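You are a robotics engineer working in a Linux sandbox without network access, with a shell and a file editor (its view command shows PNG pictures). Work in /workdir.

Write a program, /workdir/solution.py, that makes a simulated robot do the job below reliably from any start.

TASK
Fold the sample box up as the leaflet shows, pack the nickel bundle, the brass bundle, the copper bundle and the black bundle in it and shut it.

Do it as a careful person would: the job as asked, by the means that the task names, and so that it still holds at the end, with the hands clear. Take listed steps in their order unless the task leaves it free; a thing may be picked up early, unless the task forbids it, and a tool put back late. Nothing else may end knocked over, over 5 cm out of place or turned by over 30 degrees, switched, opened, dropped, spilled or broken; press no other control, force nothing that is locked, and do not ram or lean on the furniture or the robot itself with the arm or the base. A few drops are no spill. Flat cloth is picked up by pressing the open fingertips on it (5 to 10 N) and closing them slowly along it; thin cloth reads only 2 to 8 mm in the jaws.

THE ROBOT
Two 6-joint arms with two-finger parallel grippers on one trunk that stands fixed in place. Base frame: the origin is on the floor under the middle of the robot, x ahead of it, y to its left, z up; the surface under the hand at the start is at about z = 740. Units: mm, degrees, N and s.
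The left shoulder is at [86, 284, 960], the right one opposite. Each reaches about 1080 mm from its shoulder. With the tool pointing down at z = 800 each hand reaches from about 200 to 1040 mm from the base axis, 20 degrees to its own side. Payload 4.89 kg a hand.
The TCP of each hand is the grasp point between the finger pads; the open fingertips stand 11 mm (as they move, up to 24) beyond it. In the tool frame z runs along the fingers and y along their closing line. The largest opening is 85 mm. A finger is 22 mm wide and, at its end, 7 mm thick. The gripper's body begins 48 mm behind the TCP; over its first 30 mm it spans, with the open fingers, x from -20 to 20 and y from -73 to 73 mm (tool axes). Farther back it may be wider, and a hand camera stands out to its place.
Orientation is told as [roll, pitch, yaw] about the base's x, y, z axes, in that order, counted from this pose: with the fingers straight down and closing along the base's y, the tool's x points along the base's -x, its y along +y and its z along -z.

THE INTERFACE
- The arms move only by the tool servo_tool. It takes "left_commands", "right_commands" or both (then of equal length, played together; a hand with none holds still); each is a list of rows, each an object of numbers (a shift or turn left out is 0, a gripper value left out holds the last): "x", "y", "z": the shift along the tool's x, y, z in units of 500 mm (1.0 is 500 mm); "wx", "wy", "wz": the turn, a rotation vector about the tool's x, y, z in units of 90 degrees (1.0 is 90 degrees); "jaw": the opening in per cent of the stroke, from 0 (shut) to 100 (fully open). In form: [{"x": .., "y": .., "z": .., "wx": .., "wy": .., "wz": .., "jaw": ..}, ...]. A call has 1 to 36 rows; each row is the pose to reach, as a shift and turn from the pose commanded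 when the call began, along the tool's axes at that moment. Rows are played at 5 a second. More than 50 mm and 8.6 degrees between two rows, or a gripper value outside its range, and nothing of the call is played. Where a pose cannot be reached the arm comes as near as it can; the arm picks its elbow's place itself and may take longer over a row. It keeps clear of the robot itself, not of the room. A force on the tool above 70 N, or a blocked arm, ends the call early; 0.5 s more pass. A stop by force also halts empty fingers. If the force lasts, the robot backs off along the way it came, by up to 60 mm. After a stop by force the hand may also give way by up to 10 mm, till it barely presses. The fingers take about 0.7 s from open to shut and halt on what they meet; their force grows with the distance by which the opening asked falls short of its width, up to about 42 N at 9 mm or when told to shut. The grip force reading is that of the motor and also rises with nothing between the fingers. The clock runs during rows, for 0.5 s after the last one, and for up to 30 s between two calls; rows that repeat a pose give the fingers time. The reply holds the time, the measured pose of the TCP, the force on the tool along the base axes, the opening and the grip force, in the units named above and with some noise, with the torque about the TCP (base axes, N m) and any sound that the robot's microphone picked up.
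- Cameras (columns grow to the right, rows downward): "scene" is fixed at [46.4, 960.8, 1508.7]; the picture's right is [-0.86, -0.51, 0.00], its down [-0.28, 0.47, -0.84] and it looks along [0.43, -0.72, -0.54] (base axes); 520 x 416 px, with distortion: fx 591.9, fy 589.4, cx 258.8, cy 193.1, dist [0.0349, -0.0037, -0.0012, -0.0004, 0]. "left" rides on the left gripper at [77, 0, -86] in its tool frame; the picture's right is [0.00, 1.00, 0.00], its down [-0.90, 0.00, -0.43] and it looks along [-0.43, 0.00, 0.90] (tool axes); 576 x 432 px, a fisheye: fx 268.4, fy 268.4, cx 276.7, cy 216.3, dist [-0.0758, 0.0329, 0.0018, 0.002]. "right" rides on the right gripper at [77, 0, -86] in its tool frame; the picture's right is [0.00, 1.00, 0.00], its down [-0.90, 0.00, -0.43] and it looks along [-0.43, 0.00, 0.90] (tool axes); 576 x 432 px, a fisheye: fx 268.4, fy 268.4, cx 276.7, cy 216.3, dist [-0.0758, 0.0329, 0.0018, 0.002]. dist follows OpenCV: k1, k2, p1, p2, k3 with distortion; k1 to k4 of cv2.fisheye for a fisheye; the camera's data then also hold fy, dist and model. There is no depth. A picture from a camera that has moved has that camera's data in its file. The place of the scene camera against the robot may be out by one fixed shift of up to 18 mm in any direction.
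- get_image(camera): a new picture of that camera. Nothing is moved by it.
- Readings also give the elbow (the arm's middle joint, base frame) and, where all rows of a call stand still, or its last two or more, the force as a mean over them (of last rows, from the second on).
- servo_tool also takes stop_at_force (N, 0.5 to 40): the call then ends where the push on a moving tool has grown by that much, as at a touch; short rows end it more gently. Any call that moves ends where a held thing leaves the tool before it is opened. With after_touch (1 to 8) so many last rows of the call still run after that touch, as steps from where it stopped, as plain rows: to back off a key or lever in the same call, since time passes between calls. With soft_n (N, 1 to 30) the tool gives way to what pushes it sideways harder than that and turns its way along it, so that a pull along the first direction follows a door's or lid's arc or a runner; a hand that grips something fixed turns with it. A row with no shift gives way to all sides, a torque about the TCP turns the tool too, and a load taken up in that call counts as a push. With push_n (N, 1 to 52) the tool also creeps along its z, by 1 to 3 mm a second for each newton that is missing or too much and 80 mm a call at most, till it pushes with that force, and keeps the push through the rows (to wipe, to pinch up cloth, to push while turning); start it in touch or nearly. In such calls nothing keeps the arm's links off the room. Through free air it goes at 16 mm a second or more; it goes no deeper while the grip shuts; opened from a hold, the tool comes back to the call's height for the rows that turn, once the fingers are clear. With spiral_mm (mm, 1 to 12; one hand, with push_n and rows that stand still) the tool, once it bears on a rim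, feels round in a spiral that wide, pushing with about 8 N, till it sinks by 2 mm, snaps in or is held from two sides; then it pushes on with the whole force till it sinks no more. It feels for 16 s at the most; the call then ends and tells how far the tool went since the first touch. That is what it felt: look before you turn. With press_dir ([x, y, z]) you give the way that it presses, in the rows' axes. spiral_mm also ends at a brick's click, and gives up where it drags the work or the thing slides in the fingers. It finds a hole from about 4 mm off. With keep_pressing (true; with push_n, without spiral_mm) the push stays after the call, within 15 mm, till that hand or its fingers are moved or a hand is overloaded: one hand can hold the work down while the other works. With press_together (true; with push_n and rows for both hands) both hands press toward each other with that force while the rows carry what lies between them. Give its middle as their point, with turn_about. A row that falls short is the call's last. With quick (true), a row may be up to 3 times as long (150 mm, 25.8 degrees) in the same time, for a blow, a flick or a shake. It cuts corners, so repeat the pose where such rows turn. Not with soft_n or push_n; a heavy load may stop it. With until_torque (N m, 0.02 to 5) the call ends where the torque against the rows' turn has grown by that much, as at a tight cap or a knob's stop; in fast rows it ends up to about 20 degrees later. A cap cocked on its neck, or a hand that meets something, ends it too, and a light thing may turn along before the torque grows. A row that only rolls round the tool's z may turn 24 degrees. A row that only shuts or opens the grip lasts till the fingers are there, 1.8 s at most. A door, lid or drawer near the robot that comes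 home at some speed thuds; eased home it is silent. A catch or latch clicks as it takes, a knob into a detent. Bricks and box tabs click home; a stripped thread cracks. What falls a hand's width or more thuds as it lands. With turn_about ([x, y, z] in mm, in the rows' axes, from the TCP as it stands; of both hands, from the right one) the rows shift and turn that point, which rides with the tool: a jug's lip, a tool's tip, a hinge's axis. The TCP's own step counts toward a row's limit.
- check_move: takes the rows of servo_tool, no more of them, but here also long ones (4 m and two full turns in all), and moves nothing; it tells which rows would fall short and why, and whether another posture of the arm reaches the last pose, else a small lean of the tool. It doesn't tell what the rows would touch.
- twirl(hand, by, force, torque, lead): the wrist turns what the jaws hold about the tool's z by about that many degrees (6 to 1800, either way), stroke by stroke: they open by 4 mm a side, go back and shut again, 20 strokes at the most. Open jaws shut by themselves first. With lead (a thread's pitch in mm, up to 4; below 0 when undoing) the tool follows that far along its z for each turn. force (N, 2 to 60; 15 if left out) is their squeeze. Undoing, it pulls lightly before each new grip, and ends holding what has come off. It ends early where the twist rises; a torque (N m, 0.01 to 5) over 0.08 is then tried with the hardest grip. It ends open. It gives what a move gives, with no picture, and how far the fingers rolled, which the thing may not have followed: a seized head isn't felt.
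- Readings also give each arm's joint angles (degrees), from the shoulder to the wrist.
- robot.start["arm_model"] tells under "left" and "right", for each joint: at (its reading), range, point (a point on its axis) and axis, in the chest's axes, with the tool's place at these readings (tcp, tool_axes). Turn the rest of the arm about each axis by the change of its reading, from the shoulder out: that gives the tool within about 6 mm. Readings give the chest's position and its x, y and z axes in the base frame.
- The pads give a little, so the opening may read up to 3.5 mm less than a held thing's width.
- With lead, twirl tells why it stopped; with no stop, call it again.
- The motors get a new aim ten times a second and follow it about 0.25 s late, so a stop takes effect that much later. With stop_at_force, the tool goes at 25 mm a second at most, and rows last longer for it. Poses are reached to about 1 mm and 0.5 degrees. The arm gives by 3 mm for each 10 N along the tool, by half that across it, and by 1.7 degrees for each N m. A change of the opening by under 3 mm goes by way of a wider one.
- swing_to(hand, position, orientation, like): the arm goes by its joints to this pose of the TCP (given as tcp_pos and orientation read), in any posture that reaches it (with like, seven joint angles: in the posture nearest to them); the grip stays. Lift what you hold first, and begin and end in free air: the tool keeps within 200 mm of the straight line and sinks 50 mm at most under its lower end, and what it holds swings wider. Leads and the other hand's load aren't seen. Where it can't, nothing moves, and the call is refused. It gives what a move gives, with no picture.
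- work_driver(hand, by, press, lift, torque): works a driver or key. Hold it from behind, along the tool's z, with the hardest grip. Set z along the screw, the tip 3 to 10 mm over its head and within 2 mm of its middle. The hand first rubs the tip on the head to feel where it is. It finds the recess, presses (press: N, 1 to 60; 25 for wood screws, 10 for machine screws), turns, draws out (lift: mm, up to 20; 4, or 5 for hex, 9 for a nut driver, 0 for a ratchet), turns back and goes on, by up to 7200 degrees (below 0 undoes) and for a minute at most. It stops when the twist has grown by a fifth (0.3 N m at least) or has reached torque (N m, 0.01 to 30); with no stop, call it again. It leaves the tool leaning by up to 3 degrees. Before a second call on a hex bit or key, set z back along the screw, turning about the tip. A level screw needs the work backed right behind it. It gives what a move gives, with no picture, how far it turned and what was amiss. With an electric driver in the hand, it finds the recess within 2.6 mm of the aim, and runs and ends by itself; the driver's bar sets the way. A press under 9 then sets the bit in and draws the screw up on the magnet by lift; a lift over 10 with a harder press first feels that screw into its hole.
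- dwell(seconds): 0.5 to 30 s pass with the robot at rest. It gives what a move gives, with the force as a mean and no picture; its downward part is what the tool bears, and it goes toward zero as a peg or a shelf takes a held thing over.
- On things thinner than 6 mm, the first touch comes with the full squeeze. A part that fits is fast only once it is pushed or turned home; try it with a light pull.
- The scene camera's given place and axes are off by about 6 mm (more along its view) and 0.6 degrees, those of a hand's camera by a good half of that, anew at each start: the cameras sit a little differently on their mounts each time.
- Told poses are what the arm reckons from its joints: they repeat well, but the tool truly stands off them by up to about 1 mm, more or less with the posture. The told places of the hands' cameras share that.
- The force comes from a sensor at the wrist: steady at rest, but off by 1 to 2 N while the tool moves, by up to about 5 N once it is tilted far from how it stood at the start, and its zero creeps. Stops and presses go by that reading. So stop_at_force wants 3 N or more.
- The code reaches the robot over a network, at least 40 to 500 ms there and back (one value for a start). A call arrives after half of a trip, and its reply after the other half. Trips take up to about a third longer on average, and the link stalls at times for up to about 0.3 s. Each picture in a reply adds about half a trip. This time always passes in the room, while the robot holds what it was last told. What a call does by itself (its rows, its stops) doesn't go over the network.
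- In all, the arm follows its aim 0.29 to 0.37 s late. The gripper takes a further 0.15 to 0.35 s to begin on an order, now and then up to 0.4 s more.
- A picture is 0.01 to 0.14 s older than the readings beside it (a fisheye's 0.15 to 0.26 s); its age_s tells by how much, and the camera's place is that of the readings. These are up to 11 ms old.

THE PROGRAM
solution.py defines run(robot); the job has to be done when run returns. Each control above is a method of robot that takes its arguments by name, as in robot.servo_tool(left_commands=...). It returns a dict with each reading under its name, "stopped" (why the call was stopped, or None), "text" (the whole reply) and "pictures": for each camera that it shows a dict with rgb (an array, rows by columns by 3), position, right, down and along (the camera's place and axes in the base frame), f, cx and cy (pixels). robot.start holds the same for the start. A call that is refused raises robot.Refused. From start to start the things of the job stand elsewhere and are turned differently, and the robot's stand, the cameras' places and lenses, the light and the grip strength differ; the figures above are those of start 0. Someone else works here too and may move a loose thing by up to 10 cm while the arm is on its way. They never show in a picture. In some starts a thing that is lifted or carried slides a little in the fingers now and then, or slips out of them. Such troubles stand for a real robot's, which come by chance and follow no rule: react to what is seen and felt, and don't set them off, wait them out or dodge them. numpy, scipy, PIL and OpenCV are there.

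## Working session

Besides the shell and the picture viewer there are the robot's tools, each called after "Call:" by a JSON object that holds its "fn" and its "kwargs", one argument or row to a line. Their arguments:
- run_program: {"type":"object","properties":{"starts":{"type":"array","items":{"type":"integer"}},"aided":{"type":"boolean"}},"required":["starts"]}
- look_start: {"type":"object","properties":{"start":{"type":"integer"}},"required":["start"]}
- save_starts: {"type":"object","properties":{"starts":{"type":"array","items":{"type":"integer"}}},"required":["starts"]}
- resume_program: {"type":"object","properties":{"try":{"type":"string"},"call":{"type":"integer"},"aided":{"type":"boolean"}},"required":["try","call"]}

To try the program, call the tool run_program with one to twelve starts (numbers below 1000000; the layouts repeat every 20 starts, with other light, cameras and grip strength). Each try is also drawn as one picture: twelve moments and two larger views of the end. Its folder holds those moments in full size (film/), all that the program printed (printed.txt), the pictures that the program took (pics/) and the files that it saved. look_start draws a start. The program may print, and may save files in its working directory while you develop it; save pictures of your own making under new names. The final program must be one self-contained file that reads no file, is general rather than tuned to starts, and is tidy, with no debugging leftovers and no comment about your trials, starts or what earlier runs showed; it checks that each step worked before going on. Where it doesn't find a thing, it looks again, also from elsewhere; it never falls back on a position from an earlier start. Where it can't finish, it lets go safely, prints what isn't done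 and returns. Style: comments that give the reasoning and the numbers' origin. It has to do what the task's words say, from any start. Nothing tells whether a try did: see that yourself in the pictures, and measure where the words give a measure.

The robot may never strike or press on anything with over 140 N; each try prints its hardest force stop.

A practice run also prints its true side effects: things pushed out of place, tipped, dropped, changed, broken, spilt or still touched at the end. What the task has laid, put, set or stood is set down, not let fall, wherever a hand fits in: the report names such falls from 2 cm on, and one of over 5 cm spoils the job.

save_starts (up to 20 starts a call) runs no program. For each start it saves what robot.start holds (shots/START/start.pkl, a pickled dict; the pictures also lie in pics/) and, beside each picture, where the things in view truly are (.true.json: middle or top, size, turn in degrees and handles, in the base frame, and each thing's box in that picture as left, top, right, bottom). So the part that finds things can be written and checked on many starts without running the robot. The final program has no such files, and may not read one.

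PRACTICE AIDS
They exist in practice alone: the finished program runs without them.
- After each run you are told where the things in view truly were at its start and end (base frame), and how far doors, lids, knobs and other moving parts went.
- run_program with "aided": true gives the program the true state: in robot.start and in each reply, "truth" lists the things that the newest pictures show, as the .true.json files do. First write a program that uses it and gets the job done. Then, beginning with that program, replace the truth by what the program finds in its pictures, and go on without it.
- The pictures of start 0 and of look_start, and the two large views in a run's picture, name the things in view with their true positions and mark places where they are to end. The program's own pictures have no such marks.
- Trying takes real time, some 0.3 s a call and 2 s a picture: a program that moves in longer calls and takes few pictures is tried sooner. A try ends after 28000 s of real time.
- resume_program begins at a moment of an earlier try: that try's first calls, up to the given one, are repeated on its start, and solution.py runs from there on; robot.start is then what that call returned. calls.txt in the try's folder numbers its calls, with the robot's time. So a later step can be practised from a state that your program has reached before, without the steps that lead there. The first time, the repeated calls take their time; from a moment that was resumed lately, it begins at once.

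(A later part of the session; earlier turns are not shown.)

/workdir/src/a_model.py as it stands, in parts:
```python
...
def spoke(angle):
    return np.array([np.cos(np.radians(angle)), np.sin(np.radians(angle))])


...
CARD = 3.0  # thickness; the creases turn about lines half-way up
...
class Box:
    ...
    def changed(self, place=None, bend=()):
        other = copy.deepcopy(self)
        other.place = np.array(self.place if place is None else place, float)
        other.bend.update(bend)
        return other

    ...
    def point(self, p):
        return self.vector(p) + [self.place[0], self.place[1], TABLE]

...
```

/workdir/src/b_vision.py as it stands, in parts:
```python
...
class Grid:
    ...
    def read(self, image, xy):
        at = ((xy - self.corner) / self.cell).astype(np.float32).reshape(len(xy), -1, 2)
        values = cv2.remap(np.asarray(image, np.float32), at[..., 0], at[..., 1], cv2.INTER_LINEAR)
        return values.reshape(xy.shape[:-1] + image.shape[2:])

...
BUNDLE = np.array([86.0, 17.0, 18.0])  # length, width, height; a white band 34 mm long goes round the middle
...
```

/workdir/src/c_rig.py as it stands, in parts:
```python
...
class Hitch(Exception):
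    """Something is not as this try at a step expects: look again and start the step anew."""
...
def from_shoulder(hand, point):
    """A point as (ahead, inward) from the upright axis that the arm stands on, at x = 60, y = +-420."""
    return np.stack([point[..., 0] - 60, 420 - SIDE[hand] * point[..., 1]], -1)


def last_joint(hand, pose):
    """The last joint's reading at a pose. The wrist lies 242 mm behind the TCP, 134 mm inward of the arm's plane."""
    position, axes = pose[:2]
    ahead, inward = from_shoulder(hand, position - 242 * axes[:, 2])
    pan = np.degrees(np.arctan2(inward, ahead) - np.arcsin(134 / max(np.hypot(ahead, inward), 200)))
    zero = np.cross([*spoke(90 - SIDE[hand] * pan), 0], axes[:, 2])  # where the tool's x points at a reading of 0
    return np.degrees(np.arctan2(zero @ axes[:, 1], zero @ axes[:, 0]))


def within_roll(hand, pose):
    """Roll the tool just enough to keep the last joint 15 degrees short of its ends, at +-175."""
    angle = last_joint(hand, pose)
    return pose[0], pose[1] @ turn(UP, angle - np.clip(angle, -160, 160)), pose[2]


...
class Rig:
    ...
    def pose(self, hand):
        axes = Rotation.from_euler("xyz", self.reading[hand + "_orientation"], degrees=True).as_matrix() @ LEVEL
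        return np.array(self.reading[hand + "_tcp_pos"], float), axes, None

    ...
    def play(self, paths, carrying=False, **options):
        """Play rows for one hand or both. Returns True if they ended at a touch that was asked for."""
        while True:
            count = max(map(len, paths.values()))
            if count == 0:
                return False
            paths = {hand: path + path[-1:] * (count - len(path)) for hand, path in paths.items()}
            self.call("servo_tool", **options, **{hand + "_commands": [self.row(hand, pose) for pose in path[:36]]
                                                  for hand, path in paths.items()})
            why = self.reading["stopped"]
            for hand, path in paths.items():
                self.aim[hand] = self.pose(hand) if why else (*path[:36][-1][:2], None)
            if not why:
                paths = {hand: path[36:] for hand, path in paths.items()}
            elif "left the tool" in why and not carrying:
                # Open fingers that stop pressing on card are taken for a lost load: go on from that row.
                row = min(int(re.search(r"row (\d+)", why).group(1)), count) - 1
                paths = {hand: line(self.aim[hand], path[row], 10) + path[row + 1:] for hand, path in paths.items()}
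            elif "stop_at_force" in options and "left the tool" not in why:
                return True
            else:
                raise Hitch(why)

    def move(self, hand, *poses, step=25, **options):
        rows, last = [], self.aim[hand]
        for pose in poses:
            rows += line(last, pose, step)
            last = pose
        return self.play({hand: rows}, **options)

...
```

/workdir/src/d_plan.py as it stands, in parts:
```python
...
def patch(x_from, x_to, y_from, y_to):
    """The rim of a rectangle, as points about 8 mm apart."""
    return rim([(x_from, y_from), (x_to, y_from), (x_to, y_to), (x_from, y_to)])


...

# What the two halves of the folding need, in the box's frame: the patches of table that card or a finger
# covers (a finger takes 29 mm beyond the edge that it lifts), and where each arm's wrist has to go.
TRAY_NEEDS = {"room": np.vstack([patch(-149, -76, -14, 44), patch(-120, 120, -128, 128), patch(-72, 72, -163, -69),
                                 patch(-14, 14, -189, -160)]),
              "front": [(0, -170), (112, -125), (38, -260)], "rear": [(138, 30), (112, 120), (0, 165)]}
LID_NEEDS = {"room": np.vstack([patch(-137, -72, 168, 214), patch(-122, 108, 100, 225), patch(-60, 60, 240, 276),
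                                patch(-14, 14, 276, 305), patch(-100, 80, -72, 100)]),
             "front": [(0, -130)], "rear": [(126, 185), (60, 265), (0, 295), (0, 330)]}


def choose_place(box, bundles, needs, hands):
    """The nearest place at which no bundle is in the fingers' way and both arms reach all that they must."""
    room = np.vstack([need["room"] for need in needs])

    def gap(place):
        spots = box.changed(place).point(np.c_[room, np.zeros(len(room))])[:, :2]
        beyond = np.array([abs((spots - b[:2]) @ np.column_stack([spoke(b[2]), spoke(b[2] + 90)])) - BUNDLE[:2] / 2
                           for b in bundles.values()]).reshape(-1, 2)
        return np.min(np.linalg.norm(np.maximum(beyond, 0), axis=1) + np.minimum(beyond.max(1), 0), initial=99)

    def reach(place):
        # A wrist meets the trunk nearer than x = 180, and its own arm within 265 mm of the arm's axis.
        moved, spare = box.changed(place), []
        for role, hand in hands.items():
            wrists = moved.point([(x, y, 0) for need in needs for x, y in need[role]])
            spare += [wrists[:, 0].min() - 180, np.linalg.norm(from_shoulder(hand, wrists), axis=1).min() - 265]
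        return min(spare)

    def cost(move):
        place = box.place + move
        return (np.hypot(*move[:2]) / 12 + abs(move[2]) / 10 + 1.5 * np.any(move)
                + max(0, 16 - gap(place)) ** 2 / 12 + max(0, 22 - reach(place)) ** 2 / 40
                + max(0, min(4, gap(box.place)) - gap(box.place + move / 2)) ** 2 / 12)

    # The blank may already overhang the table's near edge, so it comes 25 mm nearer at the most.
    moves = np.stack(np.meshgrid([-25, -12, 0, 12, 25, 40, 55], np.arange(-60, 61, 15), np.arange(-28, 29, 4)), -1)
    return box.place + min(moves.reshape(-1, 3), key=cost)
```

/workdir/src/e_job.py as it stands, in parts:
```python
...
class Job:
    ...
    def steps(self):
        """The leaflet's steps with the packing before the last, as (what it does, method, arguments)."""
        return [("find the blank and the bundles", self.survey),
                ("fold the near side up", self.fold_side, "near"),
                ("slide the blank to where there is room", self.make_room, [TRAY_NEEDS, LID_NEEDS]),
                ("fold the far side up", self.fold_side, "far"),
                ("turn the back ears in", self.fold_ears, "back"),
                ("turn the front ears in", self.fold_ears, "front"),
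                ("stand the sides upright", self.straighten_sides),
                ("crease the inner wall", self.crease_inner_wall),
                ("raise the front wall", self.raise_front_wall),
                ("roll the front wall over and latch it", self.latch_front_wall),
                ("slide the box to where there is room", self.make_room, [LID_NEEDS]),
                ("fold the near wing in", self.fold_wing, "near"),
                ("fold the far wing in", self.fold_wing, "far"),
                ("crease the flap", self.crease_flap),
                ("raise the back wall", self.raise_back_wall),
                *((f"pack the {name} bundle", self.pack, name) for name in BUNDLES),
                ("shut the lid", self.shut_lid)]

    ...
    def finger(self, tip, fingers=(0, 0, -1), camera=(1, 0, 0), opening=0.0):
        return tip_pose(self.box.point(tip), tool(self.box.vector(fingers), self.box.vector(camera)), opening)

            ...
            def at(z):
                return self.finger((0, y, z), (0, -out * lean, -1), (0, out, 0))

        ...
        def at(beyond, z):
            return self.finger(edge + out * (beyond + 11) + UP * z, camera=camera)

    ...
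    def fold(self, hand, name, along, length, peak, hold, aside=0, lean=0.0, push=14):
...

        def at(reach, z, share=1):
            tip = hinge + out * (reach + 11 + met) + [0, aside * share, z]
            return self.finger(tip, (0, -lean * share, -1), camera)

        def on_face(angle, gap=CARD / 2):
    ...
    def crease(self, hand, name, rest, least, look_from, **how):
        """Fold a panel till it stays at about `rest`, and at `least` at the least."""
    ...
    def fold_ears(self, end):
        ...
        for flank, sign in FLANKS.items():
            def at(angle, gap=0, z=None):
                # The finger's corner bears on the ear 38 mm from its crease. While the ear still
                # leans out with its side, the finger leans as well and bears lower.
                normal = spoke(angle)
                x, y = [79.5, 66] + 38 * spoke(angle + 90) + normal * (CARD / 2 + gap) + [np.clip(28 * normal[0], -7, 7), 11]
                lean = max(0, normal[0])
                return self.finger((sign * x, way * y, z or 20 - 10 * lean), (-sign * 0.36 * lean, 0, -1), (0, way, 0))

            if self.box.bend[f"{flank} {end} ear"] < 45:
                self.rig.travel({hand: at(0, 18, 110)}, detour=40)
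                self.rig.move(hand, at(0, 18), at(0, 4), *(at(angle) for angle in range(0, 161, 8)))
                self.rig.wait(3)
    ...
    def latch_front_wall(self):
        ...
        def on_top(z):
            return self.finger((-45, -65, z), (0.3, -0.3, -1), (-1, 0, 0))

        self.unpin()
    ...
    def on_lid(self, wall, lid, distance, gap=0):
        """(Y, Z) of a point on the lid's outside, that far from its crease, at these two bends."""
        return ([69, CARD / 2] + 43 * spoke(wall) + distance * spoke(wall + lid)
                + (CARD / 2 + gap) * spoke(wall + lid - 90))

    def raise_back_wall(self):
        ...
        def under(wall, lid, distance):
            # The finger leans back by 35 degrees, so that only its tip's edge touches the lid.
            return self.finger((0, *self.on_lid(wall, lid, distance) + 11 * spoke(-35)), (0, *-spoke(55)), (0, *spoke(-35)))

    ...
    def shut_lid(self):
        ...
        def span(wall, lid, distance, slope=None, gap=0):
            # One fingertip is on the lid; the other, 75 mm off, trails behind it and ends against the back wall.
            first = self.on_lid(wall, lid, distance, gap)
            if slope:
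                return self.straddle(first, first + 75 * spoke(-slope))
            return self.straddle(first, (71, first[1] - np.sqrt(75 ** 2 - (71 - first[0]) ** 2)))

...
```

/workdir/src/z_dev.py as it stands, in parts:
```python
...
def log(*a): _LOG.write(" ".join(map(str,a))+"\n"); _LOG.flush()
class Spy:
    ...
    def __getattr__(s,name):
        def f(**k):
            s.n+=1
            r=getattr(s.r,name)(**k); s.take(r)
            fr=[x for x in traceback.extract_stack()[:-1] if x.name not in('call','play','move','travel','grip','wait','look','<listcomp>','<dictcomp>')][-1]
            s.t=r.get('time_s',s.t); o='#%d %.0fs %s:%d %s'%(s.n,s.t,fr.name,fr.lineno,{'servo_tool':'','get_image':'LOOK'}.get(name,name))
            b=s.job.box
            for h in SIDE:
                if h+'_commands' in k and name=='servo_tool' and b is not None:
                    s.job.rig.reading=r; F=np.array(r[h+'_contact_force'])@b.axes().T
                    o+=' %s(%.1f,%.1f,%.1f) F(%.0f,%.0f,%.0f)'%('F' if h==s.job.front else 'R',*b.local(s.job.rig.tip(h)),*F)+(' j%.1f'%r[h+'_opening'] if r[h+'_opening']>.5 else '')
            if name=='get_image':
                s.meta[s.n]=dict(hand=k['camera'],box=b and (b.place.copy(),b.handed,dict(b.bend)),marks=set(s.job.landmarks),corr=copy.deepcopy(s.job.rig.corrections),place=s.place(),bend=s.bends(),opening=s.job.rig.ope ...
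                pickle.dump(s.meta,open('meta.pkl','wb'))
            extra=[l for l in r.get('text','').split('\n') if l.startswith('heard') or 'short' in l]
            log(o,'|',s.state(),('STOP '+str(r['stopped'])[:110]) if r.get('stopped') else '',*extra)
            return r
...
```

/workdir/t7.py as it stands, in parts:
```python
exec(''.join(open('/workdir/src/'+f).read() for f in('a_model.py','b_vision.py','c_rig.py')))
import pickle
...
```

```bash
cd /workdir && cat > ed.py <<'E'
def sub(f,a,b):
    f='/workdir/src/'+f; s=open(f).read(); assert s.count(a)==1,(f,s.count(a),a); open(f,'w').write(s.replace(a,b))
def between(f,a,b,new):
    f='/workdir/src/'+f; s=open(f).read(); assert s.count(a)==1,(a,s.count(a)); i=s.index(a); j=s.index(b,i+1) if b else len(s); open(f,'w').write(s[:i]+new+s[j:])
E
python - <<'E'
from ed import *
sub('c_rig.py','''    """The last joint's reading at a pose. The wrist''','''    """How far the last joint is turned at a pose. The wrist''')
sub('c_rig.py','''            if not why:
                paths''','''            if "out of reach" in self.reading["text"]:
                for hand in paths:
                    if np.linalg.norm(self.pose(hand)[0] - self.aim[hand][0]) > 8:
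                        raise Hitch(f"the {hand} hand cannot reach where it has to go")
            if not why:
                paths''')
between('d_plan.py','# What the two halves',None,'''# What the two halves of the folding need, in the box's frame: the patches of table that card or a finger
# covers (a finger takes 29 mm beyond the edge that it lifts), and where each arm's wrist has to go.
TRAY_NEEDS = {"room": np.vstack([patch(-149, -76, -14, 44), patch(-125, 120, -128, 128), patch(-72, 72, -163, -69),
                                 patch(-14, 14, -189, -160)]),
              "front": [(0, -170), (115, -105), (38, -230), (38, -296)], "rear": [(145, 30), (115, 105), (0, 162)]}
LID_NEEDS = {"room": np.vstack([patch(-137, -72, 168, 214), patch(-122, 108, 100, 225), patch(-60, 60, 240, 276),
                                patch(-14, 14, 276, 305), patch(-100, 80, -72, 100)]),
             "front": [(0, -130)], "rear": [(126, 200), (83, 245), (60, 264), (0, 295), (-30, 350), (-30, 410)]}


def spare_reach(box, hand, wrists):
    """A wrist meets the trunk nearer than x = 180, and its own arm's base within 280 mm of that arm's axis."""
    wrists = box.point(np.c_[wrists, np.zeros(len(wrists))])
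    return min(wrists[:, 0].min() - 180, np.linalg.norm(from_shoulder(hand, wrists), axis=1).min() - 280)


def spare_room(box, bundles, room):
    """The least gap between these points of the table and a bundle."""
    spots = box.point(np.c_[room, np.zeros(len(room))])[:, :2]
    beyond = np.array([abs((spots - b[:2]) @ np.column_stack([spoke(b[2]), spoke(b[2] + 90)])) - BUNDLE[:2] / 2
                       for b in bundles.values()]).reshape(-1, 2)
    return np.min(np.linalg.norm(np.maximum(beyond, 0), axis=1) + np.minimum(beyond.max(1), 0), initial=99)


def choose_place(box, bundles, needs, hands):
    """The nearest place at which no bundle is in the fingers' way and both arms reach all that they must."""
    def cost(move):
        there, halfway = box.changed(box.place + move), box.changed(box.place + move / 2)
        reach = min(spare_reach(there, hand, needs[role]) for role, hand in hands.items())
        return (np.hypot(*move[:2]) / 20 + abs(move[2]) / 14 + 1.5 * np.any(move) + max(0, 18 - reach) ** 2 / 16
                + max(0, 18 - spare_room(there, bundles, needs["room"])) ** 2 / 16
                + max(0, min(4, now) - spare_room(halfway, bundles, needs["room"])) ** 2 / 12)

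    # The blank may already overhang the table's near edge, so it comes 24 mm nearer at the most.
    now = spare_room(box, bundles, needs["room"])
    moves = np.stack(np.meshgrid(np.arange(-24, 49, 12), np.arange(-84, 85, 14), np.arange(-32, 33, 4)), -1)
    return box.place + min(moves.reshape(-1, 3), key=cost)
''')
sub('a_model.py','''        other = copy.deepcopy(self)
        other.place = np.array(self.place if place is None else place, float)
        other.bend.update(bend)
''','''        other = copy.copy(self)
        other.place = np.array(self.place if place is None else place, float)
        other.bend = {**self.bend, **dict(bend)}
''')
f='e_job.py'
sub(f,'self.make_room, [TRAY_NEEDS, LID_NEEDS])','self.make_room, TRAY_NEEDS)')
sub(f,'self.make_room, [LID_NEEDS])','self.make_room, LID_NEEDS)')
sub(f,'''            def at(angle, gap=0, z=None):
                # The finger's corner bears on the ear 38 mm from its crease. While the ear still
                # leans out with its side, the finger leans as well and bears lower.
                normal = spoke(angle)
                x, y = [79.5, 66] + 38 * spoke(angle + 90) + normal * (CARD / 2 + gap) + [np.clip(28 * normal[0], -7, 7), 11]
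                lean = max(0, normal[0])
''','''            def at(angle, gap=0, z=None):
                # The finger bears on the ear 38 mm from its crease. It thickens upward, so it starts with its
                # flat side on the near ear, and leans outward on the far one, where the arm has room for that.
                normal = spoke(angle)
                spot = [79.5, 66] + 38 * spoke(angle + 90) + normal * (CARD / 2 + gap)
                if flank == "near" and angle < 90:
                    x, y = spot + 11 * normal
                    return self.finger((x, way * y, z or 20), camera=(normal[0], way * normal[1], 0))
                x, y = spot + [np.clip(28 * normal[0], -7, 7), 11]
                lean = max(0, normal[0])
''')
sub(f,'''        def at(reach, z, share=1):
            tip = hinge + out * (reach + 11 + met) + [0, aside * share, z]
            return self.finger(tip, (0, -lean * share, -1), camera)
''','''        def at(reach, z, share=1):
            tip = hinge + out * (reach + 11 + met) + [0, aside * share, z]
            return self.finger(tip, (0, -lean * np.clip(1 - reach / length, 0, 1), -1), camera)
''')
sub(f,'''            return self.finger((-45, -65, z), (0.3, -0.3, -1), (-1, 0, 0))
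''','''            return within_roll(presser, self.finger((-45, -65, z), (0.3, -0.3, -1), (-1, 0, 0)))
''')
sub(f,"self.finger((0, *self.on_lid(wall, lid, distance) + 11","self.finger((-30, *self.on_lid(wall, lid, distance) + 11")
sub(f,"first + 75 * spoke(-slope))","first + 75 * spoke(-slope), -30)")
sub(f,"(71 - first[0]) ** 2)))","(71 - first[0]) ** 2)), -30)")
E
sed -i "s/ or 'short' in l\]/ or 'short' in l]; extra=[e[:150] for e in extra]/" src/z_dev.py
./mk && python fake.py | tail -8
```

```text
== step 15 call 226 pack the nickel bundle  [526s/2]
== step 16 call 238 pack the brass bundle  [548s/2]
== step 17 call 252 pack the copper bundle  [572s/2]
== step 18 call 264 pack the black bundle  [592s/2]
== step 19 call 276 shut the lid  [618s/2]
== DONE [672s/3]
== end {} []
```

Call:
{"fn": "run_program", "kwargs": {
  "starts": [14,0,17,3,2,5],
  "aided": true
}}

```text
start 14: the program ran to its end; ended at 406 s after 171 calls; force stops 0; side effects: none; picture: runs/032_start14/film.png
truly, at the start (base frame, mm): sample box middle [409.0, 65.0, 741.0], turned -180.0 degrees; nickel bundle middle [597.0, 134.0, 749.0], turned 169.0 degrees; sample box inside top [409.0, 64.0, 743.0], turned -180.0 degrees; brass bundle middle [594.0, -41.0, 749.0], turned 129.0 degrees; copper bundle middle [669.0, -220.0, 749.0], turned 159.0 degrees; black bundle middle [597.0, -122.0, 749.0], turned 66.0 degrees; sample box left front ear middle [507.0, 158.0, 741.0], turned to -0.0 degrees (shut 90.0, open 0.0); box leaflet middle [825.0, -53.0, 873.0], turned -85.0 degrees; green tray middle [710.0, -510.0, 755.0], turned -90.0 degrees; sample box inner wall middle [409.0, 205.0, 741.0], turned to 0.0 degrees (shut 90.0, open 0.0); sample box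 left lid wing middle [497.0, -114.0, 741.0], turned to 0.0 degrees (shut 90.0, open 0.0); sample box left side middle [507.0, 65.0, 741.0], turned to 0.0 degrees (shut 90.0, open 0.0); sample box wall top middle [409.0, 181.0, 741.0], turned to -0.0 degrees (shut 90.0, open 0.0); sample box front wall middle [409.0, 156.0, 741.0], turned to -0.0 degrees (shut 90.0, open 0.0); sample box lid flap middle [409.0, -192.0, 741.0], turned to 0.0 degrees (shut 90.0, open 0.0); sample box left back ear middle [507.0, -25.0, 741.0], turned to 0.0 degrees (shut 90.0, open 0.0)
truly, at the end (base frame, mm): sample box middle [342.0, 293.0, 741.0], turned -163.0 degrees; nickel bundle middle [597.0, 134.0, 749.0], turned 169.0 degrees; sample box inside top [342.0, 292.0, 743.0], turned -163.0 degrees; brass bundle middle [594.0, -41.0, 749.0], turned 129.0 degrees; copper bundle middle [669.0, -220.0, 749.0], turned 159.0 degrees; black bundle middle [597.0, -122.0, 749.0], turned 66.0 degrees; sample box lid flap middle [397.0, 113.0, 885.0], turned to 0.2 degrees (shut 90.0, open 0.0); sample box left lid wing middle [466.0, 185.0, 824.0], turned to 12.3 degrees (shut 90.0, open 0.0); sample box lid middle [383.0, 158.0, 819.0], turned to 17.2 degrees (shut 90.0, open 0.0); sample box right lid wing middle [299.0, 131.0, 822.0], turned to 0.0 degrees (shut 90.0, open 0.0); sample box left back ear middle [416.0, 247.0, 768.0], turned to 89.1 degrees (shut 90.0, open 0.0); sample box back wall middle [367.0, 211.0, 755.0], turned to 37.0 degrees (shut 90.0, open 0.0); sample box left side middle [419.0, 317.0, 763.0], turned to 77.8 degrees (shut 90.0, open 0.0); sample box right back ear middle [307.0, 213.0, 767.0], turned to 88.4 degrees (shut 90.0, open 0.0); sample box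 left front ear middle [375.0, 373.0, 768.0], turned to 87.7 degrees (shut 90.0, open 0.0); sample box right side middle [265.0, 270.0, 763.0], turned to 78.3 degrees (shut 90.0, open 0.0)
truly, parts that move: sample box left front ear turns from 90 (shut) to 0 (open) degrees: -0 at the start, -0.4 to 153.2 on the way, 87.7 at the end; sample box inner wall turns from 90 (shut) to 0 (open) degrees: 0 at the start, 0 to 148.7 on the way, 86.6 at the end; sample box left lid wing turns from 90 (shut) to 0 (open) degrees: 0 at the start, 0 to 13.8 on the way, 12.3 at the end; sample box left side turns from 90 (shut) to 0 (open) degrees: 0 at the start, 0 to 134.3 on the way, 77.8 at the end; sample box wall top turns from 90 (shut) to 0 (open) degrees: -0 at the start, -14.2 to 71.4 on the way, -13.4 at the end; sample box front wall turns from 90 (shut) to 0 (open) degrees: -0 at the start, -0.2 to 90.7 on the way, 50.4 at the end; sample box lid flap turns from 90 (shut) to 0 (open) degrees: 0 at the start, 0 to 0.2 on the way, 0.2 at the end; sample box left back ear turns from 90 (shut) to 0 (open) degrees: 0 at the start, -0.4 to 156.2 on the way, 89.1 at the end

start 0: the program ran to its end; ended at 645 s after 262 calls; force stops 0; side effects: none; picture: runs/032_start0/film.png
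truly, at the start (base frame, mm): sample box middle [458.0, -19.0, 741.0], turned -35.0 degrees; nickel bundle middle [695.0, 134.0, 749.0], turned 13.0 degrees; sample box inside top [459.0, -18.0, 743.0], turned -35.0 degrees; brass bundle middle [644.0, 275.0, 749.0], turned -3.0 degrees; copper bundle middle [718.0, -100.0, 749.0], turned 3.0 degrees; black bundle middle [636.0, -118.0, 749.0], turned -45.0 degrees; sample box right front ear middle [484.0, -151.0, 741.0], turned to -0.0 degrees (shut 90.0, open 0.0); sample box lid flap middle [607.0, 191.0, 741.0], turned to 0.0 degrees (shut 90.0, open 0.0); sample box right side middle [538.0, -76.0, 741.0], turned to 0.0 degrees (shut 90.0, open 0.0); sample box inner wall middle [377.0, -133.0, 741.0], turned to 0.0 degrees (shut 90.0, open 0.0); sample box wall top middle [391.0, -113.0, 741.0], turned to -0.0 degrees (shut 90.0, open 0.0); sample box front wall middle [406.0, -93.0, 741.0], turned to -0.0 degrees (shut 90.0, open 0.0); sample box left lid wing middle [490.0, 178.0, 741.0], turned to 0.0 degrees (shut 90.0, open 0.0); sample box lid middle [560.0, 125.0, 741.0], turned to 0.0 degrees (shut 90.0, open 0.0); sample box right back ear middle [590.0, -2.0, 741.0], turned to 0.0 degrees (shut 90.0, open 0.0); sample box right lid wing middle [633.0, 76.0, 741.0], turned to 0.0 degrees (shut 90.0, open 0.0)
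truly, at the end (base frame, mm): sample box middle [465.0, -29.0, 742.0], turned -24.0 degrees; nickel bundle middle [695.0, 134.0, 749.0], turned 13.0 degrees; sample box inside top [465.0, -28.0, 743.0], turned -24.0 degrees; brass bundle middle [644.0, 275.0, 749.0], turned -3.0 degrees; copper bundle middle [718.0, -100.0, 749.0], turned 3.0 degrees; black bundle middle [636.0, -118.0, 749.0], turned -45.0 degrees; sample box right lid wing middle [601.0, 106.0, 757.0], turned to 100.0 degrees (shut 90.0, open 0.0); sample box left lid wing middle [474.0, 162.0, 757.0], turned to 97.9 degrees (shut 90.0, open 0.0); sample box right back ear middle [540.0, 10.0, 764.0], turned to 88.0 degrees (shut 90.0, open 0.0); sample box left back ear middle [444.0, 53.0, 764.0], turned to 88.6 degrees (shut 90.0, open 0.0); sample box lid middle [537.0, 131.0, 741.0], turned to 0.0 degrees (shut 90.0, open 0.0); sample box back wall middle [502.0, 53.0, 742.0], turned to -0.1 degrees (shut 90.0, open 0.0); sample box lid flap middle [570.0, 205.0, 742.0], turned to 0.2 degrees (shut 90.0, open 0.0); sample box right side middle [535.0, -61.0, 763.0], turned to 88.4 degrees (shut 90.0, open 0.0); sample box left side middle [394.0, 2.0, 763.0], turned to 88.4 degrees (shut 90.0, open 0.0); sample box wall top middle [438.0, -90.0, 785.0], turned to 77.7 degrees (shut 90.0, open 0.0)
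truly, parts that move: sample box right front ear turns from 90 (shut) to 0 (open) degrees: -0 at the start, -2.1 to 152.5 on the way, 89.5 at the end; sample box lid flap turns from 90 (shut) to 0 (open) degrees: 0 at the start, 0 to 0.2 on the way, 0.2 at the end; sample box right side turns from 90 (shut) to 0 (open) degrees: 0 at the start, 0 to 135.4 on the way, 88.4 at the end; sample box inner wall turns from 90 (shut) to 0 (open) degrees: 0 at the start, 0 to 149.6 on the way, 101.1 at the end; sample box wall top turns from 90 (shut) to 0 (open) degrees: -0 at the start, -0 to 80.4 on the way, 77.7 at the end; sample box front wall turns from 90 (shut) to 0 (open) degrees: -0 at the start, -0.2 to 91.2 on the way, 89.5 at the end; sample box left lid wing turns from 90 (shut) to 0 (open) degrees: 0 at the start, 0 to 167 on the way, 97.9 at the end; sample box lid turns from 90 (shut) to 0 (open) degrees: 0 at the start, -0.2 to 0.2 on the way, 0 at the end

start 17: the program ran to its end; ended at 713 s after 303 calls; force stops 0; side effects: none; picture: runs/032_start17/film.png
truly, at the start (base frame, mm): sample box middle [323.0, -87.0, 741.0], turned -174.0 degrees; nickel bundle middle [605.0, -73.0, 749.0], turned 166.0 degrees; sample box inside top [324.0, -89.0, 743.0], turned -174.0 degrees; brass bundle middle [496.0, 109.0, 749.0], turned 78.0 degrees; copper bundle middle [621.0, 100.0, 749.0], turned -34.0 degrees; black bundle middle [580.0, -174.0, 749.0], turned 116.0 degrees; green tray middle [660.0, -510.0, 755.0], turned -90.0 degrees; box leaflet middle [778.0, -93.0, 873.0], turned -90.0 degrees; sample box left lid wing middle [430.0, -256.0, 741.0], turned to 0.0 degrees (shut 90.0, open 0.0); sample box left front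 ear middle [411.0, 15.0, 741.0], turned to -0.0 degrees (shut 90.0, open 0.0); sample box lid flap middle [351.0, -343.0, 741.0], turned to 0.0 degrees (shut 90.0, open 0.0); sample box left back ear middle [430.0, -167.0, 741.0], turned to 0.0 degrees (shut 90.0, open 0.0); sample box lid middle [342.0, -263.0, 741.0], turned to 0.0 degrees (shut 90.0, open 0.0); yellow cloth middle [382.0, -592.0, 756.0], its own corners [[398.0, -432.0, 741.0], [376.0, -516.0, 741.0], [285.0, -706.0, 741.0], [460.0, -598.0, 741.0]], 36% lying open
truly, at the end (base frame, mm): sample box middle [326.0, -38.0, 742.0], turned -147.0 degrees; nickel bundle middle [605.0, -73.0, 749.0], turned 166.0 degrees; sample box inside top [327.0, -39.0, 743.0], turned -147.0 degrees; brass bundle middle [496.0, 109.0, 749.0], turned 78.0 degrees; copper bundle middle [621.0, 100.0, 749.0], turned -34.0 degrees; black bundle middle [580.0, -174.0, 749.0], turned 116.0 degrees; sample box left lid wing middle [482.0, -150.0, 757.0], turned to 98.8 degrees (shut 90.0, open 0.0); sample box right lid wing middle [365.0, -226.0, 757.0], turned to 96.1 degrees (shut 90.0, open 0.0); sample box left back ear middle [407.0, -65.0, 764.0], turned to 87.0 degrees (shut 90.0, open 0.0); sample box right back ear middle [319.0, -122.0, 763.0], turned to 88.0 degrees (shut 90.0, open 0.0); sample box lid middle [423.0, -185.0, 742.0], turned to 0.0 degrees (shut 90.0, open 0.0); sample box back wall middle [376.0, -114.0, 742.0], turned to -0.0 degrees (shut 90.0, open 0.0); sample box lid flap middle [467.0, -253.0, 742.0], turned to 0.2 degrees (shut 90.0, open 0.0); sample box left side middle [391.0, 4.0, 763.0], turned to 88.5 degrees (shut 90.0, open 0.0); sample box right side middle [262.0, -80.0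, 763.0], turned to 88.8 degrees (shut 90.0, open 0.0); sample box wall top middle [290.0, 18.0, 785.0], turned to 79.1 degrees (shut 90.0, open 0.0)
truly, parts that move: sample box left lid wing turns from 90 (shut) to 0 (open) degrees: 0 at the start, 0 to 164.7 on the way, 98.8 at the end; sample box left front ear turns from 90 (shut) to 0 (open) degrees: -0 at the start, -2 to 154.7 on the way, 89.5 at the end; sample box lid flap turns from 90 (shut) to 0 (open) degrees: 0 at the start, 0 to 0.2 on the way, 0.2 at the end; sample box left back ear turns from 90 (shut) to 0 (open) degrees: 0 at the start, -2 to 153.5 on the way, 87 at the end; sample box lid turns from 90 (shut) to 0 (open) degrees: 0 at the start, -0.2 to 0.2 on the way, 0 at the end; sample box left side turns from 90 (shut) to 0 (open) degrees: 0 at the start, 0 to 135.3 on the way, 88.5 at the end; sample box back wall turns from 90 (shut) to 0 (open) degrees: 0 at the start, -0.6 to 0.3 on the way, -0 at the end; sample box right lid wing turns from 90 (shut) to 0 (open) degrees: 0 at the start, 0 to 164.3 on the way, 96.1 at the end

start 3: the program ran to its end; ended at 625 s after 287 calls; force stops 2, the hardest at 70 N; side effects: none; picture: runs/032_start3/film.png
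truly, at the start (base frame, mm): sample box middle [343.0, 58.0, 741.0], turned 8.0 degrees; nickel bundle middle [507.0, 214.0, 749.0], turned -140.0 degrees; sample box inside top [343.0, 60.0, 743.0], turned 8.0 degrees; brass bundle middle [538.0, -18.0, 749.0], turned 57.0 degrees; copper bundle middle [554.0, -268.0, 749.0], turned -124.0 degrees; black bundle middle [496.0, -168.0, 749.0], turned -22.0 degrees; box leaflet middle [747.0, 39.0, 873.0], turned -97.0 degrees; sample box right front ear middle [453.0, -20.0, 741.0], turned to -0.0 degrees (shut 90.0, open 0.0); sample box inner wall middle [363.0, -81.0, 741.0], turned to 0.0 degrees (shut 90.0, open 0.0); sample box wall top middle [360.0, -57.0, 741.0], turned to 0.0 degrees (shut 90.0, open 0.0); sample box right lid wing middle [404.0, 248.0, 741.0], turned to 0.0 degrees (shut 90.0, open 0.0); sample box front wall middle [356.0, -32.0, 741.0], turned to -0.0 degrees (shut 90.0, open 0.0); sample box right back ear middle [427.0, 161.0, 741.0], turned to 0.0 degrees (shut 90.0, open 0.0); sample box right side middle [440.0, 72.0, 741.0], turned to -0.0 degrees (shut 90.0, open 0.0)
truly, at the end (base frame, mm): sample box middle [374.0, -44.0, 742.0], turned -1.0 degrees; nickel bundle middle [507.0, 214.0, 749.0], turned -140.0 degrees; sample box inside top [374.0, -42.0, 743.0], turned -1.0 degrees; brass bundle middle [538.0, -18.0, 749.0], turned 57.0 degrees; copper bundle middle [554.0, -268.0, 749.0], turned -124.0 degrees; black bundle middle [496.0, -168.0, 749.0], turned -22.0 degrees; sample box lid flap middle [376.0, 207.0, 755.0], turned to 52.0 degrees (shut 90.0, open 0.0); sample box left lid wing middle [305.0, 136.0, 757.0], turned to 96.1 degrees (shut 90.0, open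 0.0); sample box right lid wing middle [446.0, 135.0, 757.0], turned to 96.0 degrees (shut 90.0, open 0.0); sample box right back ear middle [427.0, 23.0, 764.0], turned to 86.2 degrees (shut 90.0, open 0.0); sample box left back ear middle [322.0, 23.0, 763.0], turned to 88.1 degrees (shut 90.0, open 0.0); sample box lid middle [375.0, 133.0, 741.0], turned to 0.1 degrees (shut 90.0, open 0.0); sample box back wall middle [375.0, 47.0, 742.0], turned to -0.1 degrees (shut 90.0, open 0.0); sample box left side middle [297.0, -43.0, 763.0], turned to 89.2 degrees (shut 90.0, open 0.0); sample box right side middle [451.0, -44.0, 763.0], turned to 88.4 degrees (shut 90.0, open 0.0); sample box wall top middle [373.0, -110.0, 785.0], turned to 77.3 degrees (shut 90.0, open 0.0)
truly, parts that move: sample box right front ear turns from 90 (shut) to 0 (open) degrees: -0 at the start, -0.9 to 152.4 on the way, 89.5 at the end; sample box inner wall turns from 90 (shut) to 0 (open) degrees: 0 at the start, 0 to 148.7 on the way, 101.5 at the end; sample box wall top turns from 90 (shut) to 0 (open) degrees: 0 at the start, 0 to 79.7 on the way, 77.3 at the end; sample box right lid wing turns from 90 (shut) to 0 (open) degrees: 0 at the start, 0 to 163.7 on the way, 96 at the end; sample box front wall turns from 90 (shut) to 0 (open) degrees: -0 at the start, -0.2 to 90.7 on the way, 89.5 at the end; sample box right back ear turns from 90 (shut) to 0 (open) degrees: 0 at the start, -0.9 to 151.7 on the way, 86.2 at the end; sample box right side turns from 90 (shut) to 0 (open) degrees: -0 at the start, -0 to 134.7 on the way, 88.4 at the end; sample box lid turns from 90 (shut) to 0 (open) degrees: 0 at the start, -0.1 to 0.2 on the way, 0.1 at the end

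start 2: the program ran to its end; ended at 552 s after 256 calls; force stops 1, the hardest at 70 N; side effects: none; picture: runs/032_start2/film.png
truly, at the start (base frame, mm): sample box middle [441.0, 5.0, 741.0], turned 176.0 degrees; nickel bundle middle [536.0, 225.0, 749.0], turned -155.0 degrees; sample box inside top [441.0, 3.0, 743.0], turned 176.0 degrees; brass bundle middle [590.0, 111.0, 749.0], turned -145.0 degrees; copper bundle middle [600.0, -64.0, 749.0], turned 160.0 degrees; black bundle middle [555.0, -167.0, 749.0], turned 28.0 degrees; green tray middle [660.0, -460.0, 755.0], turned -90.0 degrees; box leaflet middle [778.0, -35.0, 873.0], turned -88.0 degrees; sample box left lid wing middle [515.0, -181.0, 741.0], turned to 0.0 degrees (shut 90.0, open 0.0); sample box left front ear middle [546.0, 90.0, 741.0], turned to -0.0 degrees (shut 90.0, open 0.0); sample box inner wall middle [451.0, 144.0, 741.0], turned to 0.0 degrees (shut 90.0, open 0.0); sample box wall top middle [450.0, 120.0, 741.0], turned to -0.0 degrees (shut 90.0, open 0.0); sample box lid flap middle [421.0, -252.0, 741.0], turned to 0.0 degrees (shut 90.0, open 0.0); sample box left back ear middle [532.0, -93.0, 741.0], turned to 0.0 degrees (shut 90.0, open 0.0); sample box front wall middle [448.0, 95.0, 741.0], turned to -0.0 degrees (shut 90.0, open 0.0); sample box lid middle [427.0, -171.0, 741.0], turned to 0.0 degrees (shut 90.0, open 0.0)
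truly, at the end (base frame, mm): sample box middle [429.0, 28.0, 742.0], turned 167.0 degrees; nickel bundle middle [536.0, 225.0, 749.0], turned -155.0 degrees; sample box inside top [429.0, 26.0, 743.0], turned 167.0 degrees; brass bundle middle [590.0, 111.0, 749.0], turned -145.0 degrees; copper bundle middle [600.0, -64.0, 749.0], turned 160.0 degrees; black bundle middle [558.0, -164.0, 749.0], turned 22.0 degrees; sample box left lid wing middle [458.0, -163.0, 757.0], turned to 96.4 degrees (shut 90.0, open 0.0); sample box right lid wing middle [321.0, -131.0, 757.0], turned to 97.0 degrees (shut 90.0, open 0.0); sample box left back ear middle [465.0, -50.0, 764.0], turned to 86.7 degrees (shut 90.0, open 0.0); sample box right back ear middle [363.0, -25.0, 763.0], turned to 88.4 degrees (shut 90.0, open 0.0); sample box lid middle [390.0, -144.0, 741.0], turned to 0.1 degrees (shut 90.0, open 0.0); sample box back wall middle [409.0, -61.0, 742.0], turned to -0.1 degrees (shut 90.0, open 0.0); sample box lid flap middle [374.0, -215.0, 756.0], turned to 59.2 degrees (shut 90.0, open 0.0); sample box right side middle [354.0, 45.0, 763.0], turned to 89.3 degrees (shut 90.0, open 0.0); sample box left side middle [504.0, 10.0, 763.0], turned to 88.5 degrees (shut 90.0, open 0.0); sample box wall top middle [444.0, 92.0, 785.0], turned to 78.9 degrees (shut 90.0, open 0.0)
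truly, parts that move: sample box left lid wing turns from 90 (shut) to 0 (open) degrees: 0 at the start, 0 to 164.8 on the way, 96.4 at the end; sample box left front ear turns from 90 (shut) to 0 (open) degrees: -0 at the start, -0.3 to 152.9 on the way, 89.5 at the end; sample box inner wall turns from 90 (shut) to 0 (open) degrees: 0 at the start, 0 to 149.6 on the way, 100 at the end; sample box wall top turns from 90 (shut) to 0 (open) degrees: -0 at the start, -0 to 81.1 on the way, 78.9 at the end; sample box lid flap turns from 90 (shut) to 0 (open) degrees: 0 at the start, 0 to 105 on the way, 59.2 at the end; sample box left back ear turns from 90 (shut) to 0 (open) degrees: 0 at the start, -0.3 to 153 on the way, 86.7 at the end; sample box front wall turns from 90 (shut) to 0 (open) degrees: -0 at the start, -0.1 to 90.7 on the way, 89.4 at the end; sample box lid turns from 90 (shut) to 0 (open) degrees: 0 at the start, -0.3 to 0.3 on the way, 0.1 at the end

start 5: the program ran to its end; ended at 408 s after 177 calls; force stops 1, the hardest at 70 N; side effects: sample box lid is still touched; picture: runs/032_start5/film.png
truly, at the start (base frame, mm): sample box middle [342.0, 21.0, 741.0], turned 159.0 degrees; nickel bundle middle [520.0, 228.0, 749.0], turned -73.0 degrees; sample box inside top [342.0, 19.0, 743.0], turned 159.0 degrees; brass bundle middle [549.0, 56.0, 749.0], turned 57.0 degrees; copper bundle middle [545.0, -91.0, 749.0], turned -178.0 degrees; black bundle middle [524.0, -238.0, 749.0], turned -126.0 degrees; green tray middle [660.0, -460.0, 755.0], turned -90.0 degrees; box leaflet middle [761.0, -27.0, 873.0], turned -74.0 degrees; sample box left front ear middle [467.0, 72.0, 741.0], turned to -0.0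 degrees (shut 90.0, open 0.0); sample box inner wall middle [393.0, 152.0, 741.0], turned to 0.0 degrees (shut 90.0, open 0.0); sample box wall top middle [384.0, 129.0, 741.0], turned to -0.0 degrees (shut 90.0, open 0.0); sample box front wall middle [375.0, 106.0, 741.0], turned to -0.0 degrees (shut 90.0, open 0.0); sample box left side middle [434.0, -15.0, 741.0], turned to 0.0 degrees (shut 90.0, open 0.0); sample box left lid wing middle [359.0, -178.0, 741.0], turned to 0.0 degrees (shut 90.0, open 0.0); sample box left back ear middle [401.0, -99.0, 741.0], turned to 0.0 degrees (shut 90.0, open 0.0); sample box right front ear middle [285.0, 143.0, 741.0], turned to -0.0 degrees (shut 90.0, open 0.0)
truly, at the end (base frame, mm): sample box middle [356.0, 33.0, 742.0], turned 179.0 degrees; nickel bundle middle [520.0, 228.0, 749.0], turned -73.0 degrees; sample box inside top [356.0, 31.0, 743.0], turned 179.0 degrees; brass bundle middle [549.0, 56.0, 749.0], turned 57.0 degrees; copper bundle middle [545.0, -91.0, 749.0], turned -178.0 degrees; black bundle middle [524.0, -238.0, 749.0], turned -126.0 degrees; sample box right lid wing middle [266.0, -145.0, 742.0], turned to 0.4 degrees (shut 90.0, open 0.0); sample box lid middle [354.0, -144.0, 741.0], turned to 0.0 degrees (shut 90.0, open 0.0); sample box back wall middle [355.0, -58.0, 742.0], turned to -0.0 degrees (shut 90.0, open 0.0); sample box left back ear middle [408.0, -35.0, 763.0], turned to 87.6 degrees (shut 90.0, open 0.0); sample box right back ear middle [303.0, -33.0, 763.0], turned to 87.5 degrees (shut 90.0, open 0.0); sample box left lid wing middle [442.0, -148.0, 742.0], turned to 0.4 degrees (shut 90.0, open 0.0); sample box lid flap middle [353.0, -225.0, 742.0], turned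 to 0.0 degrees (shut 90.0, open 0.0); sample box left side middle [433.0, 31.0, 763.0], turned to 88.7 degrees (shut 90.0, open 0.0); sample box right side middle [280.0, 34.0, 763.0], turned to 89.4 degrees (shut 90.0, open 0.0); sample box inner wall middle [357.0, 95.0, 764.0], turned to 96.7 degrees (shut 90.0, open 0.0)
truly, parts that move: sample box left front ear turns from 90 (shut) to 0 (open) degrees: -0 at the start, -2.6 to 156.5 on the way, 89.5 at the end; sample box inner wall turns from 90 (shut) to 0 (open) degrees: 0 at the start, 0 to 148.9 on the way, 96.7 at the end; sample box wall top turns from 90 (shut) to 0 (open) degrees: -0 at the start, -0 to 84 on the way, 82.3 at the end; sample box front wall turns from 90 (shut) to 0 (open) degrees: -0 at the start, -0.1 to 90.7 on the way, 89.4 at the end; sample box left side turns from 90 (shut) to 0 (open) degrees: 0 at the start, 0 to 135.7 on the way, 88.7 at the end; sample box left lid wing turns from 90 (shut) to 0 (open) degrees: 0 at the start, 0 to 0.4 on the way, 0.4 at the end; sample box left back ear turns from 90 (shut) to 0 (open) degrees: 0 at the start, -2.6 to 153.8 on the way, 87.6 at the end; sample box right front ear turns from 90 (shut) to 0 (open) degrees: -0 at the start, -2 to 156.3 on the way, 89.5 at the end
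```

```bash
cd /workdir; cat > S <<'E'
#!/bin/bash
# S RUN : hitches and ends
for d in runs/$1_start*; do echo "--- $d"; awk '/^== step/{s=$3} /^!!|^== DONE|^== end|  move/{print s": "substr($0,1,200)}' $d/log.txt; done
E
cat > P <<'E'
#!/bin/bash
# P RUN/START STEP [maxlines] : the log of one step
sed -n "/^== step $2 /,/^== step $(($2+1)) /p" runs/${1%/*}_start${1#*/}/log.txt | sed 's/stopped in row/row/; s/; the commanded.*//; s/out of reach, approached as far as the arm can/OOR/' | cut -c1-${W:-175} | head -${3:-60}
E
chmod +x S P; ./S 032; ./P 032/14 9 32
```

```text
--- runs/032_start0
2:   move [ 0.  0. 16.]
10:   move [0. 0. 0.]
12: !! HITCH the far wing does not stay folded
12: !! HITCH the far wing does not stay folded
12: !! HITCH the far wing does not stay folded
12: !! FAILED fold the far wing in Unfinished('the far wing does not stay folded') 
12: == end {'FRW': 90, 'WT': 78, 'IW': 101, 'BW': 0, 'LID': 0, 'FLAP': 0, 'NS': 88, 'NFE': 90, 'NBE': 89, 'NW': 98, 'FS': 88, 'FFE': 90, 'FBE': 88, 'FW': 100} [('ni', array([-141.7,  243.3,    9. ])), ('b
--- runs/032_start14
2:   move [0. 0. 0.]
9: !! HITCH the box is not to be seen
9: !! HITCH the box is not to be seen
9: !! HITCH the box is not to be seen
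9: !! FAILED roll the front wall over and latch it Unfinished('the box is not to be seen') 
9: == end {'FRW': 50, 'WT': -13, 'IW': 87, 'BW': 37, 'LID': 17, 'FLAP': 0, 'NS': 78, 'NFE': 90, 'NBE': 88, 'NW': 0, 'FS': 78, 'FFE': 88, 'FBE': 89, 'FW': 12} [('ni', array([-186.3,  -66.8,    9. ])), ('b
--- runs/032_start17
2:   move [24. 14.  0.]
9: !! HITCH the tabs did not click into their slots
10:   move [-24.  42.  28.]
12: !! HITCH the far wing does not stay folded
12: !! HITCH the far wing does not stay folded
12: !! HITCH the far wing does not stay folded
12: !! FAILED fold the far wing in Unfinished('the far wing does not stay folded') 
12: == end {'FRW': 89, 'WT': 79, 'IW': 100, 'BW': 0, 'LID': 0, 'FLAP': 0, 'NS': 89, 'NFE': 90, 'NBE': 88, 'NW': 96, 'FS': 88, 'FFE': 90, 'FBE': 87, 'FW': 99} [('ni', array([-213.4,  180. ,    9. ])), ('br
--- runs/032_start2
2:   move [-24.  14.   8.]
10:   move [  0.   0. -16.]
13: !! HITCH the card's edge is not where it was seen
13: !! HITCH the box was moved before it was held
13: !! HITCH the flap does not stay folded
13: !! FAILED crease the flap Unfinished('the flap does not stay folded') 
13: == end {'FRW': 89, 'WT': 79, 'IW': 100, 'BW': 0, 'LID': 0, 'FLAP': 59, 'NS': 89, 'NFE': 90, 'NBE': 88, 'NW': 97, 'FS': 88, 'FFE': 90, 'FBE': 87, 'FW': 96} [('ni', array([ -56.9, -214.9,    9. ])), ('b
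--- runs/032_start3
2:   move [0. 0. 0.]
9: !! HITCH the tabs did not click into their slots
10:   move [ 24. -84.  -4.]
11: !! HITCH the card's edge is not where it was seen
13: !! HITCH the card's edge is not where it was seen
13: !! HITCH the box was moved before it was held
13: !! HITCH the card's edge is not where it was seen
13: !! FAILED crease the flap Unfinished("the card's edge is not where it was seen") 
13: == end {'FRW': 90, 'WT': 77, 'IW': 102, 'BW': 0, 'LID': 0, 'FLAP': 52, 'NS': 89, 'NFE': 90, 'NBE': 88, 'NW': 96, 'FS': 88, 'FFE': 90, 'FBE': 86, 'FW': 96} [('ni', array([-128.9,  260.3,    9. ])), ('b
--- runs/032_start5
2:   move [0. 0. 4.]
10:   move [12. 14. 16.]
11: !! HITCH something lies where the finger has to go down
11: !! FAILED fold the near wing in Hitch('stopped in row 1 (right hand): the force on the tool passed its limit at 70 N (the readings are from after the stop); the commanded pose is now the measured one'
11: == end {'FRW': 89, 'WT': 82, 'IW': 97, 'BW': 0, 'LID': 0, 'FLAP': 0, 'NS': 89, 'NFE': 90, 'NBE': 88, 'NW': 0, 'FS': 89, 'FFE': 90, 'FBE': 88, 'FW': 0} [('ni', array([-158. , -196.9,    9. ])), ('br', 
== step 9 call 111 roll the front wall over and latch it  [297s/579]
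#112 300s latch_front_wall:1012  F(38.2,-125.4,106.1) F(-1,-2,2) j64.9 |  
#113 302s latch_front_wall:1013  F(37.6,-69.3,38.3) F(-1,-2,1) j64.9 |  
#114 305s latch_front_wall:1014  F(37.4,-47.1,42.6) F(-3,-6,2) j65.6 | FRW=81 
#115 306s latch_front_wall:1020  F(37.4,-54.7,36.1) F(-1,-3,2) j43.5 | FRW=84 WT=5 IW=94 NFE=89 
#116 308s latch_front_wall:1020  F(37.5,-54.6,35.0) F(-0,0,13) j40.5 | FRW=85 WT=3 IW=102 NS=80 FS=79 FFE=89 
#117 309s latch_front_wall:1020  F(37.8,-56.1,28.8) F(-1,-2,1) j30.3 | FRW=89 WT=7 IW=117 NS=83 FS=83 STOP row 1 (left hand): the held thing left the tool
#118 311s latch_front_wall:1020  F(37.6,-55.4,28.5) F(-0,2,4) j33.3 | FRW=88 WT=6 IW=115 
#119 313s latch_front_wall:1020  F(37.8,-56.5,23.9) F(-1,1,1) j27.2 | FRW=90 WT=9 IW=126 NS=85 NFE=90 FS=85 FFE=90 STOP row 1 (left hand): the held thing left the tool
#120 314s latch_front_wall:1020  F(37.9,-56.7,23.7) F(-1,4,1) j27.5 |  
#121 316s latch_front_wall:1020  F(37.8,-58.7,22.0) F(-1,8,3) j22.4 | WT=20 IW=127 NS=86 FS=86 
#122 317s latch_front_wall:1020  F(37.7,-61.1,20.9) F(0,7,1) j17.7 | WT=33 IW=125 
#123 320s latch_front_wall:1020  F(37.9,-64.0,19.4) F(1,4,3) j12.2 | FRW=91 WT=49 IW=123 NS=87 FS=87 
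#124 321s latch_front_wall:1021  F(37.7,-65.6,18.4) F(-1,3,1) j9.2 | WT=56 box=412,66,y-180 
#125 322s unpin:784  R(-0.7,23.5,14.2) F(-1,2,-0) | WT=58 IW=121 
#126 324s unpin:786  R(-0.9,23.8,114.0) F(-1,2,-0) |  
#127 328s latch_front_wall:1030  R(-44.2,-65.6,99.5) F(-1,1,0) | NS=88 FS=88 
#128 329s latch_front_wall:1031  R(-44.2,-65.4,60.2) F(-0,2,1) |  
#129 331s latch_front_wall:1032  R(-44.3,-65.5,52.2) F(-1,2,2) |  STOP row 5 (right hand): the force on the tool changed by as much as was asked
#130 333s latch_front_wall:1034  R(-44.6,-65.9,51.7) F(6,4,26) | WT=59 IW=120 box=412,66,y-179 
#131 335s latch_front_wall:1035  F(37.8,-66.3,18.4) F(2,-1,0) j12.2 | FRW=89 WT=71 IW=102 box=412,67,y180 
#132 336s latch_front_wall:1036  R(-45.3,-65.2,50.5) F(8,6,34) | FRW=90 WT=70 IW=108 box=413,66,y-180 
#133 338s latch_front_wall:1037  F(38.3,-66.2,19.1) F(0,0,0) j24.5 | WT=71 
#134 341s latch_front_wall:1038  R(-44.8,35.0,121.8) F(-0,1,1) | FRW=88 WT=51 IW=101 NS=87 NFE=89 FS=87 FFE=89 box=412,72,y180 
#135 343s latch_front_wall:1039  F(37.8,-66.6,108.7) F(0,1,-1) j25.2 | FRW=87 WT=45 IW=99 BW=1 FBE=89 box=407,80,y-178,t17 
#136 346s stand_back:794  F(0.4,-280.7,219.5) F(1,-0,-0) j9.2 | FRW=91 WT=58 IW=121 LID=-6 NFE=90 FFE=90 box=434,281,y-180,t26 
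#137 352s inspect:737  R(-86.7,30.2,144.0) F(0,1,-0) | WT=59 IW=120 LID=-3 NS=88 box=435,281,y-180,t25 
#138 352s inspect:738 LOOK |  
  fit 0.01 [414.5  66.2 276.8] err(45.8,210.9,6.8)
  fit 0.04 [467.2 217.  239.4] err(-60.3,38.7,-30.6)
#139 354s inspect:737  R(-36.7,71.1,204.2) F(0,0,0) | FS=88 box=435,281,y180,t25 
#140 354s inspect:738 LOOK |  
```

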